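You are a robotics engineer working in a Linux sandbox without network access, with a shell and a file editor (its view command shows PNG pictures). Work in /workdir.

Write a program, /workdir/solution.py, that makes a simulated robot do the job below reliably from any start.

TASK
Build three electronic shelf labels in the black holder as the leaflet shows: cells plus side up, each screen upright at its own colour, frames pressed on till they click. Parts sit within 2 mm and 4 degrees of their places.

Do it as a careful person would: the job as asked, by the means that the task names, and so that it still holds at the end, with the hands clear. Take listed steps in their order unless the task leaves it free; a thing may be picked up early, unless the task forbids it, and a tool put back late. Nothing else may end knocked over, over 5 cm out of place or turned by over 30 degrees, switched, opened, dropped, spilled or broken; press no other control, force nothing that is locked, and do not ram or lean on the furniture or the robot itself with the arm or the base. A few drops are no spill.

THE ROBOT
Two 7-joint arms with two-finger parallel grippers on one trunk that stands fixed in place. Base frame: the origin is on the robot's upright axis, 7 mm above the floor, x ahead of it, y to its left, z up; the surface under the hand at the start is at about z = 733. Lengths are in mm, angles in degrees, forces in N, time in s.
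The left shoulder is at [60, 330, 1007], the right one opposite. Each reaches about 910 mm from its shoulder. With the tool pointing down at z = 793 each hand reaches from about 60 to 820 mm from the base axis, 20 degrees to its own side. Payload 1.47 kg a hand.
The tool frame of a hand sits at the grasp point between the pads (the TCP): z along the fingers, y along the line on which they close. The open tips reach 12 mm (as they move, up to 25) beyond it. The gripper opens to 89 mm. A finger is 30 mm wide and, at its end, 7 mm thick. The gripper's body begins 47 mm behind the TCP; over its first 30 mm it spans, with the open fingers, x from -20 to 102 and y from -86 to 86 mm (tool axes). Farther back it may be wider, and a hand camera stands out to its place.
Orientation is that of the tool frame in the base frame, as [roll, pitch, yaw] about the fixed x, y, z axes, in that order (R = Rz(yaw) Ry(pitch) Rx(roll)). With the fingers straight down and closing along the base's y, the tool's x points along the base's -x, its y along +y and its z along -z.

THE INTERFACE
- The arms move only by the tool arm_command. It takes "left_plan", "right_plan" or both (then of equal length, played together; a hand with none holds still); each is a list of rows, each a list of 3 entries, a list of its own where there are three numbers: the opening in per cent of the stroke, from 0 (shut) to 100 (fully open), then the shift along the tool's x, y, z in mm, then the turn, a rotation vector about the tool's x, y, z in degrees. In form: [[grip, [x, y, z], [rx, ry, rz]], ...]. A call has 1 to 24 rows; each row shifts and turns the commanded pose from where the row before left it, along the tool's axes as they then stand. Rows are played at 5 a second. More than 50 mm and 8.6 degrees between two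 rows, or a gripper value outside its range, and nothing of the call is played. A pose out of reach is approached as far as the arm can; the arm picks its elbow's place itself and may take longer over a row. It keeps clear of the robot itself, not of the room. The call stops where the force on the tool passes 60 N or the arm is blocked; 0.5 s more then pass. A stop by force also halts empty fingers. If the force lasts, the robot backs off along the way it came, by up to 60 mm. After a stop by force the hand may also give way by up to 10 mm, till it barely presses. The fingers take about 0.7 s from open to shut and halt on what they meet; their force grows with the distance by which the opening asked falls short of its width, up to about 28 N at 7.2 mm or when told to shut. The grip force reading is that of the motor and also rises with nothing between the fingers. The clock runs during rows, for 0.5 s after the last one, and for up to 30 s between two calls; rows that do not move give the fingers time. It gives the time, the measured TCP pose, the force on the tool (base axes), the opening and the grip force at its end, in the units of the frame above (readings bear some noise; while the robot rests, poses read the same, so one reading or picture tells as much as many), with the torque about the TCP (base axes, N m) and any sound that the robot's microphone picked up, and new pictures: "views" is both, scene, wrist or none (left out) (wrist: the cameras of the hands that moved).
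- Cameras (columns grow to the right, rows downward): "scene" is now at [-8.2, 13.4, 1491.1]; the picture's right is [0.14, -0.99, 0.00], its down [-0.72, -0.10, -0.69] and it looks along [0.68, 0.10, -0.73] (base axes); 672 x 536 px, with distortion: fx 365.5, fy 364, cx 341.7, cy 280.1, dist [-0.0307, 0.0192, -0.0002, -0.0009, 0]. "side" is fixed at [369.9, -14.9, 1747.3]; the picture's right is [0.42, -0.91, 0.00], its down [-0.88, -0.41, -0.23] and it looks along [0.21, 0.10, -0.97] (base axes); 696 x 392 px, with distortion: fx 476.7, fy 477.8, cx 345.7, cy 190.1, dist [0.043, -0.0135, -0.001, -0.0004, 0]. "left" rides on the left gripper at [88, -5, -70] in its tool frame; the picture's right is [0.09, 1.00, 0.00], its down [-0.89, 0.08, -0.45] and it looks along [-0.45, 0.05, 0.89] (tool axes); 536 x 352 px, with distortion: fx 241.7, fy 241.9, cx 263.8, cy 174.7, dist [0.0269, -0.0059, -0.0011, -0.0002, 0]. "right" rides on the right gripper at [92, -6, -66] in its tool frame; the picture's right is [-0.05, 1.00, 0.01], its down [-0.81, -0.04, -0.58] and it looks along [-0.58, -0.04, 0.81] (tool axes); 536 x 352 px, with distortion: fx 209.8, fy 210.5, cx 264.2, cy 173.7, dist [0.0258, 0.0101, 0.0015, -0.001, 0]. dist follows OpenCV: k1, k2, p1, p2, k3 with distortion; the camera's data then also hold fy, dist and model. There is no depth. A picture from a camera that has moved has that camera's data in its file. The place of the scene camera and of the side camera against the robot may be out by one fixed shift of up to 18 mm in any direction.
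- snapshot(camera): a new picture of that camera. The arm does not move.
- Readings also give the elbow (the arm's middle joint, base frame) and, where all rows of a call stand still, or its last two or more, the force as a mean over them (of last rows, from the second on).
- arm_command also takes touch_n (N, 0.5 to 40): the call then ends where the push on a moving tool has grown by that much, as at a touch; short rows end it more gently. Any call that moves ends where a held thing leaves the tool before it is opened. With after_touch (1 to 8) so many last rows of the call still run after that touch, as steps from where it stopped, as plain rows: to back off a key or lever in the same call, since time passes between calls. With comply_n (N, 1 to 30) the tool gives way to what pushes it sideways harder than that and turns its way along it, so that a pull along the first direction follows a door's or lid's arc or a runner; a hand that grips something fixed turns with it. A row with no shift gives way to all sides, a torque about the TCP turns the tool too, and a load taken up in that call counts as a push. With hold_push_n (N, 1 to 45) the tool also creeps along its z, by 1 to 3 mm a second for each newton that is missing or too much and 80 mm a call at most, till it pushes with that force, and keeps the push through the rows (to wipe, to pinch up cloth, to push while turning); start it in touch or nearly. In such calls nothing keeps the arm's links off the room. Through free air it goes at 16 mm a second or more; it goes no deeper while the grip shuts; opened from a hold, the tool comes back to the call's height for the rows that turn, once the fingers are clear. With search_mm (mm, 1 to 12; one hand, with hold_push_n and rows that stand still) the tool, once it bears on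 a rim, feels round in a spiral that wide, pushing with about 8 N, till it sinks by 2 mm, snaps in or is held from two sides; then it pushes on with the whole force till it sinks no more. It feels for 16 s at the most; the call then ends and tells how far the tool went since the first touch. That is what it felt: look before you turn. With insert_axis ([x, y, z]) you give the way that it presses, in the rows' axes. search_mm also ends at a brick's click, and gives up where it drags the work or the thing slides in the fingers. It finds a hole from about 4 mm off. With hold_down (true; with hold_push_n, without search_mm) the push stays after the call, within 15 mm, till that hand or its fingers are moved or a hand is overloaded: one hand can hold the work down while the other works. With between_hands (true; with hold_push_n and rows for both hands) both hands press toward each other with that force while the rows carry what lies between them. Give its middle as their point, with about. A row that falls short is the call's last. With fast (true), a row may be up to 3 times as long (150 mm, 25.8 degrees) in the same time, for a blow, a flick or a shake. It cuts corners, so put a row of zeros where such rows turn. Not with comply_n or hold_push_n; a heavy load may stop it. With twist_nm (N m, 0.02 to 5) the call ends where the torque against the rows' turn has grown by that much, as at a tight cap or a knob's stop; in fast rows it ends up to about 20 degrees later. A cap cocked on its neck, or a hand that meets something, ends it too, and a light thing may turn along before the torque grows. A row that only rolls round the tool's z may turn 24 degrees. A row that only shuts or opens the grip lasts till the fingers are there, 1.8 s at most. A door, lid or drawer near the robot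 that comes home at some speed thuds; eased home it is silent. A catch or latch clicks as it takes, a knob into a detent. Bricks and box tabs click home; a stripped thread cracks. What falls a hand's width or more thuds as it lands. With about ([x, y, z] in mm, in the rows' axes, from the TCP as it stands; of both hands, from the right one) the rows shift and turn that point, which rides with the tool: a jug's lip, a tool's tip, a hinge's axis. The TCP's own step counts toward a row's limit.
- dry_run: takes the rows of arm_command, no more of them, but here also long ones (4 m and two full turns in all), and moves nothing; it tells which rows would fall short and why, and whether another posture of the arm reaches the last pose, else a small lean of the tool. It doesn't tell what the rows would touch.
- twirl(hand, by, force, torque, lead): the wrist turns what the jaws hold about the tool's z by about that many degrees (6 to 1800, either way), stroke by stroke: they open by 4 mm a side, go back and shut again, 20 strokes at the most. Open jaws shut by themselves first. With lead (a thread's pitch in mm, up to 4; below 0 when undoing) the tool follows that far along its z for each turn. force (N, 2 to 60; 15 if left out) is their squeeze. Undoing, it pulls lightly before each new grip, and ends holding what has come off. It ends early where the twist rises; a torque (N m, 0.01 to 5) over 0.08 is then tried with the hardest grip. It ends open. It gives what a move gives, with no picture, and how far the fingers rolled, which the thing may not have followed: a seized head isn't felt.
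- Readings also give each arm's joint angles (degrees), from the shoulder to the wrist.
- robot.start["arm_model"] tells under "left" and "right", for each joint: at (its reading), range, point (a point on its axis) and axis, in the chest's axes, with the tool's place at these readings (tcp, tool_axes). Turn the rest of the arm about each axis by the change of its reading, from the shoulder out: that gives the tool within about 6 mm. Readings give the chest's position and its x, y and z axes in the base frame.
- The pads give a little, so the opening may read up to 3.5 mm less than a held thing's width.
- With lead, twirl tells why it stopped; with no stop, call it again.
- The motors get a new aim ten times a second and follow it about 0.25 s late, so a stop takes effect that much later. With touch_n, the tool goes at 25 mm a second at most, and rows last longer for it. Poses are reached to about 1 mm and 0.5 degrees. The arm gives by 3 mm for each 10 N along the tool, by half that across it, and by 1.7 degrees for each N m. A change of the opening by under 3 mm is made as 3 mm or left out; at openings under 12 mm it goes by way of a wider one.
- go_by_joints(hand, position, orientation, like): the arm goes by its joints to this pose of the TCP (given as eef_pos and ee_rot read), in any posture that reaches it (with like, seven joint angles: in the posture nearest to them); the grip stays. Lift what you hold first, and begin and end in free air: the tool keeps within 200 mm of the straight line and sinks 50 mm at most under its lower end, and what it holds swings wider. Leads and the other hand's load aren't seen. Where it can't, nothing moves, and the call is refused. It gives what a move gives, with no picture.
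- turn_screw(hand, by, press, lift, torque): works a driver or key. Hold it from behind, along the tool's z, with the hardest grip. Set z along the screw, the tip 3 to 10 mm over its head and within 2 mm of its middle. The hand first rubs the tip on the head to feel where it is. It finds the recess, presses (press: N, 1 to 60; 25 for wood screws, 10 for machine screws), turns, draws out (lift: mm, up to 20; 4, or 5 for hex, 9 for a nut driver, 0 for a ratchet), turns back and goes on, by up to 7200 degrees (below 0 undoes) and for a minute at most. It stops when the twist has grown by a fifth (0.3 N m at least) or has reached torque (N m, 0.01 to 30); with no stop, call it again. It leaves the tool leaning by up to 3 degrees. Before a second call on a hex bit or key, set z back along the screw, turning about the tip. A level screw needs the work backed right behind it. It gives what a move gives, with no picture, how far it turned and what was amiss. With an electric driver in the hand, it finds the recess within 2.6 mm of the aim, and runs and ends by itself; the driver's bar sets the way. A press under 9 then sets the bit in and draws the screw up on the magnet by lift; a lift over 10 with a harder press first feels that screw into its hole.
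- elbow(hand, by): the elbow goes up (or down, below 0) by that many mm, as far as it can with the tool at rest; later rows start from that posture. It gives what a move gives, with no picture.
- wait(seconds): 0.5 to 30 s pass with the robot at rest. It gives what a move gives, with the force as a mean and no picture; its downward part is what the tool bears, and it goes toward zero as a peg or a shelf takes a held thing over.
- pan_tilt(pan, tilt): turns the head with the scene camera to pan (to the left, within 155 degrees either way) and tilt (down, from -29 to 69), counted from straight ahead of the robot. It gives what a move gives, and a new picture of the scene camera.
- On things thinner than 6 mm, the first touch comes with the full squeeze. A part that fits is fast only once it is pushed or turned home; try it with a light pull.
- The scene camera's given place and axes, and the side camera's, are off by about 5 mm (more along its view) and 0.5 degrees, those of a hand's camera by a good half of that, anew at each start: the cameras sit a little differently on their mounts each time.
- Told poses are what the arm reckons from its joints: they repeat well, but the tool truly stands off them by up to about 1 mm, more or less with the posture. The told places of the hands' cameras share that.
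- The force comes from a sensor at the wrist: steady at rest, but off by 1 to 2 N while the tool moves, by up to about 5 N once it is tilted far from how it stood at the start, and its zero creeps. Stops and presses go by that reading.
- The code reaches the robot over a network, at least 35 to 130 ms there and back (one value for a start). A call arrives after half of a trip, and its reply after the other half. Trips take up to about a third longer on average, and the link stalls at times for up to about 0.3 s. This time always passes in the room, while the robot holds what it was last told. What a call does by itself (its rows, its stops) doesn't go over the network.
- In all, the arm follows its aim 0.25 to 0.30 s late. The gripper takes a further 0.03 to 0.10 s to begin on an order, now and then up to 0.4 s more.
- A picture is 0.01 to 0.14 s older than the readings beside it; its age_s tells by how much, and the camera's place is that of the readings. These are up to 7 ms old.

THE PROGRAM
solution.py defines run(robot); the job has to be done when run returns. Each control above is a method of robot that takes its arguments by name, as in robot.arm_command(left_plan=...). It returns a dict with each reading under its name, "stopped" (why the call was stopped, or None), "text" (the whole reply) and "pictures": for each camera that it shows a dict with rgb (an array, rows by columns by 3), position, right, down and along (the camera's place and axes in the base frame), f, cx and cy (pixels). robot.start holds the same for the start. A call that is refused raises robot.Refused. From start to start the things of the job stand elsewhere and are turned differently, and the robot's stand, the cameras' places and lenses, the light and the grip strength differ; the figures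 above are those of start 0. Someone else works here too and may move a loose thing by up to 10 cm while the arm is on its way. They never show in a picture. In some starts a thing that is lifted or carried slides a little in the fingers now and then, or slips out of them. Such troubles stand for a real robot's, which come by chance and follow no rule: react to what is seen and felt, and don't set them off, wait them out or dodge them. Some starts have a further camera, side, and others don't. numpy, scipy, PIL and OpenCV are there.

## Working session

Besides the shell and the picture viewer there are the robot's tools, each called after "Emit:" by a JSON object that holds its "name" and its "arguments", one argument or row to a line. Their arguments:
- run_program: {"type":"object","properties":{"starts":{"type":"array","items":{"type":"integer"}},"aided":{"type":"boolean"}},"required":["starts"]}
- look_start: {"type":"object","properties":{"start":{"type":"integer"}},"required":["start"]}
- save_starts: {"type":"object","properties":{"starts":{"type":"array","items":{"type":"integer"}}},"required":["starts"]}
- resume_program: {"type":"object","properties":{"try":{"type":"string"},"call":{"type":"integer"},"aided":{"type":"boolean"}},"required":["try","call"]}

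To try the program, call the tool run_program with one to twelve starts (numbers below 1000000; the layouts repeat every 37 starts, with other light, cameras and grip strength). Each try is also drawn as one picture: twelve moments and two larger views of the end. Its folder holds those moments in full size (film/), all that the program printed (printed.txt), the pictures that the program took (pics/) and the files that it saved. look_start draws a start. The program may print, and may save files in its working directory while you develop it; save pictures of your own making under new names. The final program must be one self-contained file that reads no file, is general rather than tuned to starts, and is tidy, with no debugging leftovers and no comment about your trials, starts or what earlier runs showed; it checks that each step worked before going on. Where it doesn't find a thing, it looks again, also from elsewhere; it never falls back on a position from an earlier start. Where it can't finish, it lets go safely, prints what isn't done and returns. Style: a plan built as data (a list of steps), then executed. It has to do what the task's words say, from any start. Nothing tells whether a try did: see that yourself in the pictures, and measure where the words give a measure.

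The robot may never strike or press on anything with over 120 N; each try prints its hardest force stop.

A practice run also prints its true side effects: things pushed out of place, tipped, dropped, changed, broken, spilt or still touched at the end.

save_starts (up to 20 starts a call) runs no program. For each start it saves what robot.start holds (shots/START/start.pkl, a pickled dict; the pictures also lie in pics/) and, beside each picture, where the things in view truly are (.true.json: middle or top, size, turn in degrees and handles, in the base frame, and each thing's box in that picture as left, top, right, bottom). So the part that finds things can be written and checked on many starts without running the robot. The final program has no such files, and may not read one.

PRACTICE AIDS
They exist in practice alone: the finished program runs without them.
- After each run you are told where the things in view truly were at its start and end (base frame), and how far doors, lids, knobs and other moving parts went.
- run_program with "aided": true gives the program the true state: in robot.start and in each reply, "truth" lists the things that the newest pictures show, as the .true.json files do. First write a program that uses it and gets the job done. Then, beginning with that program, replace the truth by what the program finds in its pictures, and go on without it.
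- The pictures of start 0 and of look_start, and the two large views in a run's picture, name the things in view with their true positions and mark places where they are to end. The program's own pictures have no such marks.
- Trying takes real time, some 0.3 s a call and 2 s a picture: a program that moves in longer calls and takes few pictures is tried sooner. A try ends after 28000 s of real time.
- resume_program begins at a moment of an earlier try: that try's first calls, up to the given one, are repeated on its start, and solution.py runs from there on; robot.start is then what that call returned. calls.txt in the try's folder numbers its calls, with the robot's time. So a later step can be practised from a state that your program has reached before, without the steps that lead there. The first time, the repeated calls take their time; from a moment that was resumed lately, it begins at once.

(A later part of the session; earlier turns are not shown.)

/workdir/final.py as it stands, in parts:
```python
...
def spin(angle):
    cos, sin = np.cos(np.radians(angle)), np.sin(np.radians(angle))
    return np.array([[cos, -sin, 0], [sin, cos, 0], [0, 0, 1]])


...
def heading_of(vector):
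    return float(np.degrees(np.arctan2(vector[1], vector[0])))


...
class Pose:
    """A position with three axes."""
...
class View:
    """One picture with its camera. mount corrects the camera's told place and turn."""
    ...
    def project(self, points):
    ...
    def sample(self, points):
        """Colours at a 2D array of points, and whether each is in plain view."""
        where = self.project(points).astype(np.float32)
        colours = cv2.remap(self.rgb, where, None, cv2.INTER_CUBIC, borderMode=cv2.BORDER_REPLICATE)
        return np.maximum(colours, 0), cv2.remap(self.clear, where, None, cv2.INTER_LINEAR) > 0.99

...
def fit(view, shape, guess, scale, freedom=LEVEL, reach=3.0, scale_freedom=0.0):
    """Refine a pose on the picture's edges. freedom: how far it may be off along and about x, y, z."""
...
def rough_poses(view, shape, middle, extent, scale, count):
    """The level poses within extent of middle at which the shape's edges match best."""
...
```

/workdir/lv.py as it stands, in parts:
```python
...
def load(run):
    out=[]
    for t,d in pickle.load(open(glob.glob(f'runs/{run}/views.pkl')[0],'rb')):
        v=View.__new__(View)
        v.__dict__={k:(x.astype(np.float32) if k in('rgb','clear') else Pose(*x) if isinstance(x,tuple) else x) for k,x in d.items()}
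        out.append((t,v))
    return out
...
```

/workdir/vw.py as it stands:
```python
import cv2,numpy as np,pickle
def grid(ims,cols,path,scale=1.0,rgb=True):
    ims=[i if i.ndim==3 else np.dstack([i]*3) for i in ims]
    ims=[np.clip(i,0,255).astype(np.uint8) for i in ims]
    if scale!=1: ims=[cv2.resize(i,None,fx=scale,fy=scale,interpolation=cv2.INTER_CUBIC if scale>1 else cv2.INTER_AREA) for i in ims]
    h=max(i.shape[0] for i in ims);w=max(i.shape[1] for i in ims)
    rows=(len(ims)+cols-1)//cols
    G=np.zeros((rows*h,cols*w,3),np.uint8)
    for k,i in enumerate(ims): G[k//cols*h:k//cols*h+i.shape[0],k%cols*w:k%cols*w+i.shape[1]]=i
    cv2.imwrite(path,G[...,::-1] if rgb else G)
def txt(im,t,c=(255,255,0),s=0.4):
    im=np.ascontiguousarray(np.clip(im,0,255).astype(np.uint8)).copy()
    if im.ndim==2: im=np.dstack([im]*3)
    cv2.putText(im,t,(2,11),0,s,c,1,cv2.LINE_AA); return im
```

View /tmp/gends.png

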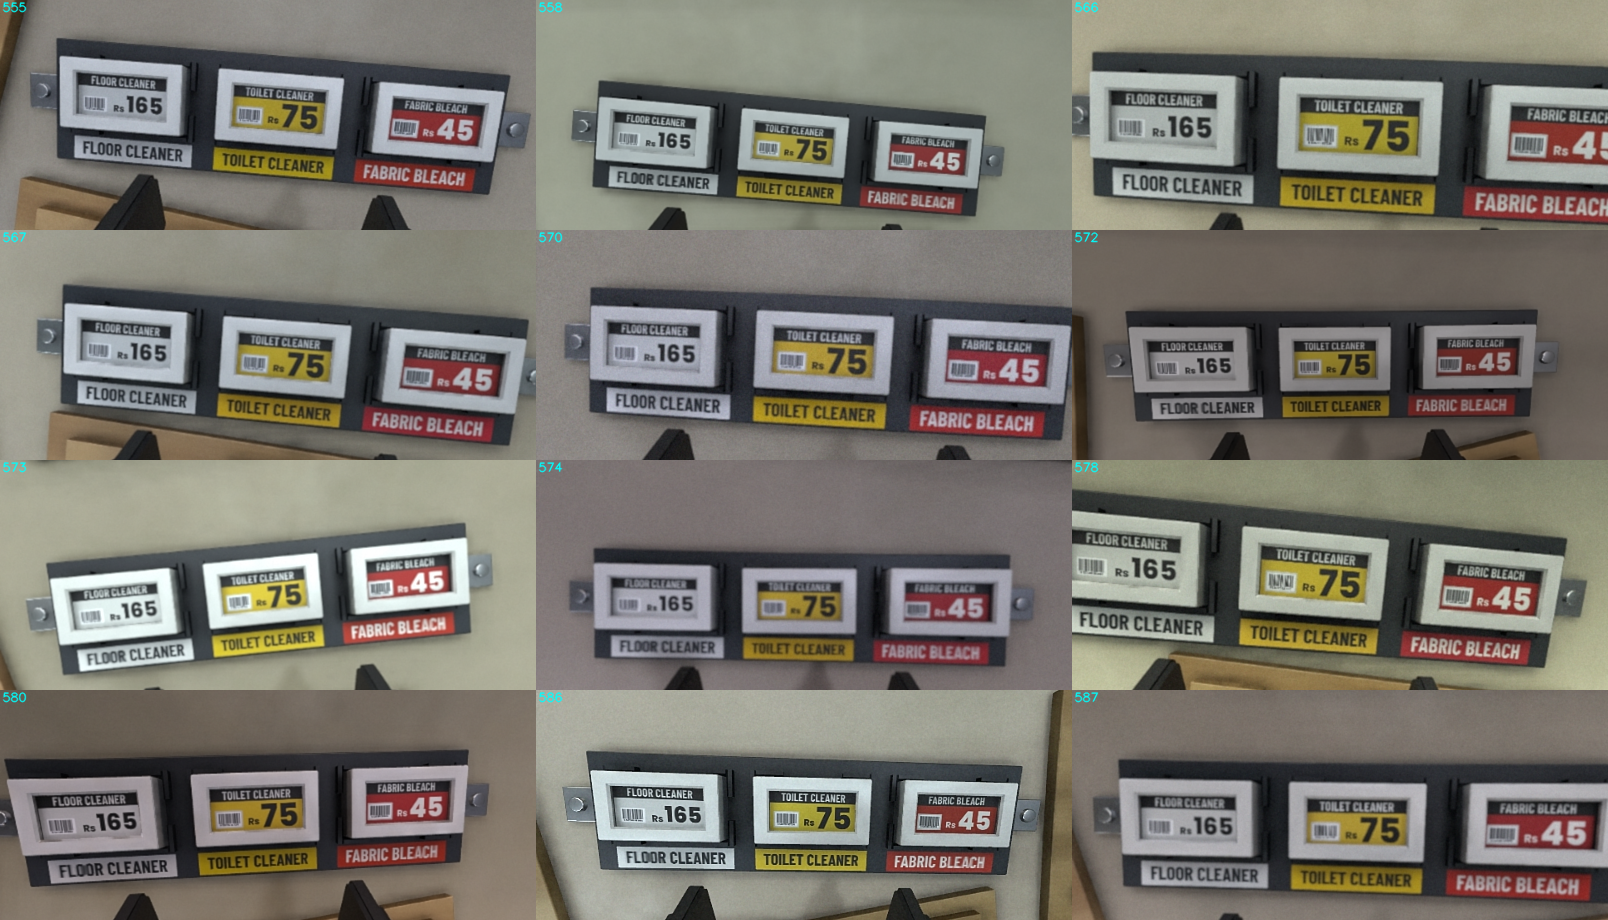

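View /tmp/gcells.png

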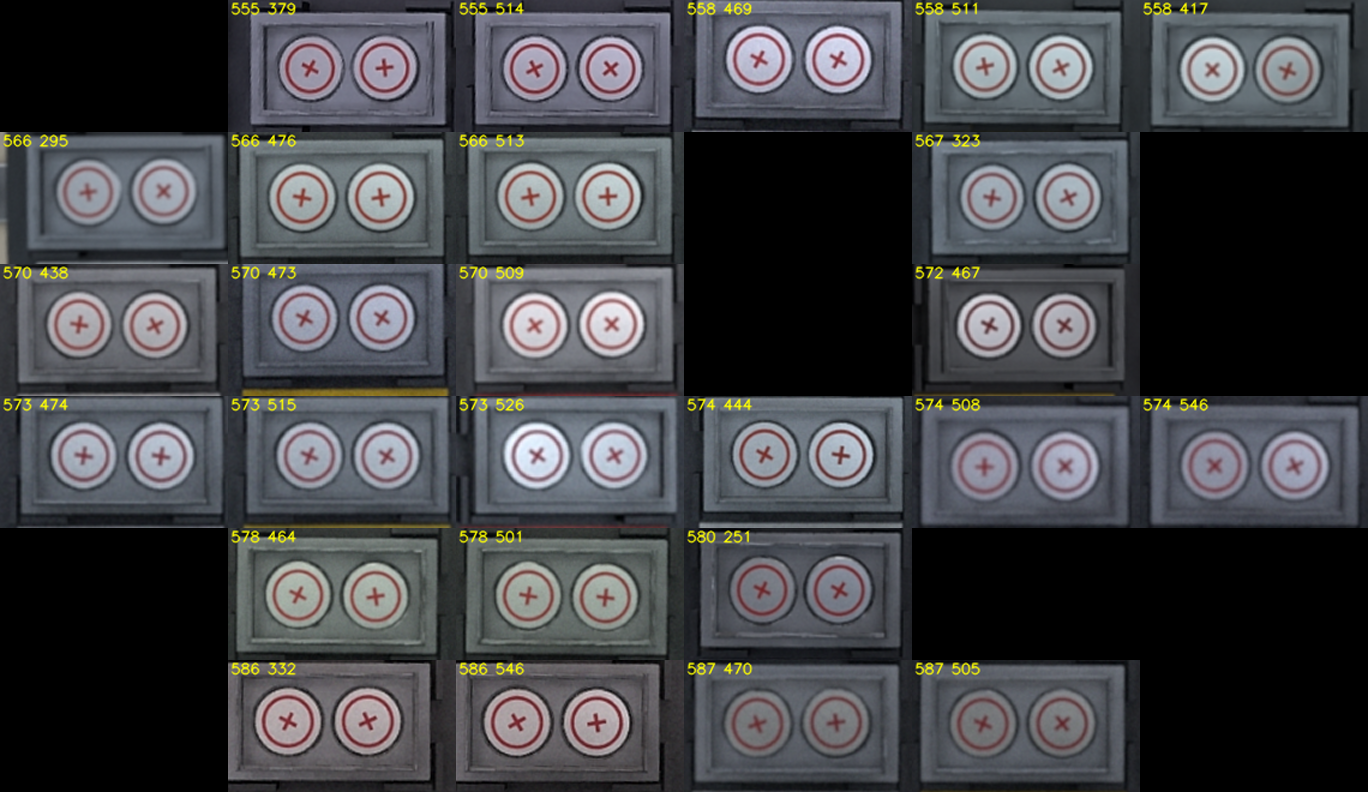

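```bash
cd /workdir && python3 - <<'E'
import cv2,glob,json,numpy as np
from vw import *
import solution as S
T={555:((687,111),(690,-68),749),558:((749,14),(725,-164),765),566:((696,28),(655,-172),766),567:((725,-50),(679,-224),764),
570:((685,73),(677,-105),761),572:((703,50),(683,-141),766),573:((672,94),(672,-88),760),574:((765,82),(738,-109),766),
578:((637,10),(613,-179),764),580:((697,77),(717,-116),749),586:((717,173),(749,-12),756),587:((729,148),(749,-41),758)}
cells=[]
for s,(a,b,z) in T.items():
    d=f'runs/058_start{s}'
    fs=sorted(glob.glob(d+'/pics/*.png'),key=lambda f:int(f.split('/')[-1].split('_')[0]))
    a,b=np.array([*a,z],float),np.array([*b,z],float);sc=np.linalg.norm(b-a)/190.4;R=S.spin(S.heading_of(b-a))
    V=[]
    for f in fs[-60:]:
        p=json.load(open(f.replace('.png','.json')));p['rgb']=cv2.imread(f)[...,::-1];V.append((f,S.View(p)))
    for k in (0,.5,1):
        P=S.Pose(a+k*(b-a),R);out=np.zeros((110,190,3))
        for f,v in V[::-1]:
            px=v.project(P.at)
            if not(100<px[0]<430 and 40<px[1]<260): continue
            if sum(S.fit(v,S.CELL,p,sc,(3,3,5,0,0,0),3).quality>.65 for p in S.rough_poses(v,S.CELL,P.at,25,sc,2))==2:
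                g=np.stack(np.broadcast_arrays(np.linspace(-42,42,190)[None],np.linspace(24,-24,110)[:,None],0),-1)
                out=txt(v.sample(P(g*sc))[0],f'{s} {f.split("/")[-1][:3]}');break
        cells.append(out)
grid(cells,6,'/tmp/gcells.png',scale=1.0)
E
cmp solution.py final.py && grep -nE "open\(|pickle|truth|note\(" solution.py; echo checked
```

```text
checked
```

View /tmp/gcells.png

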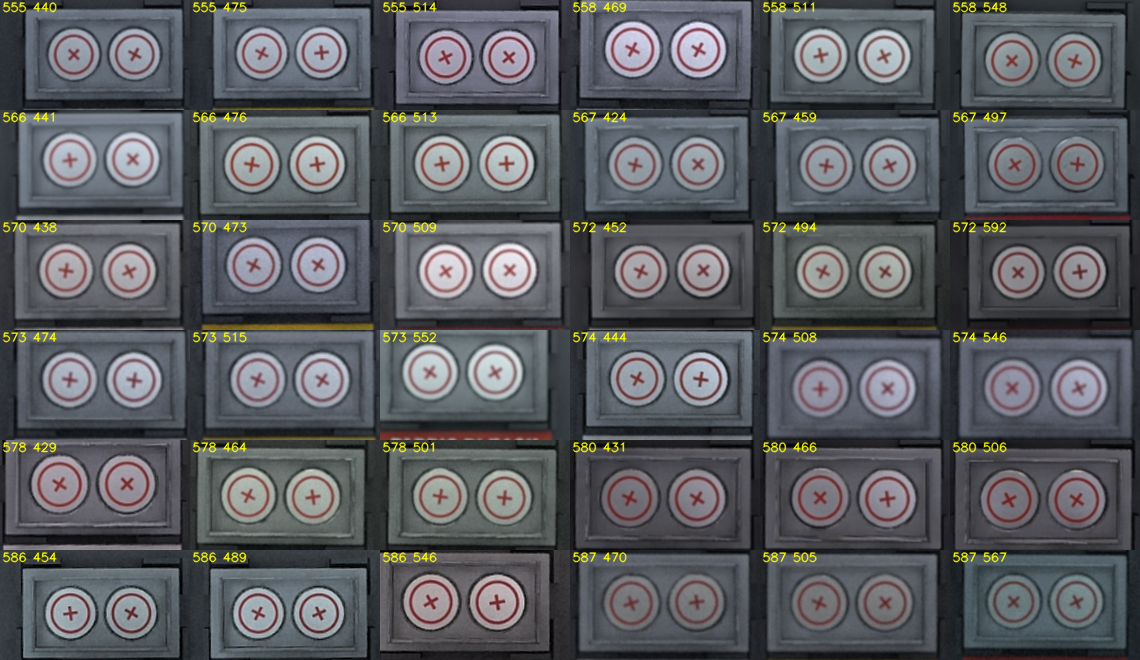

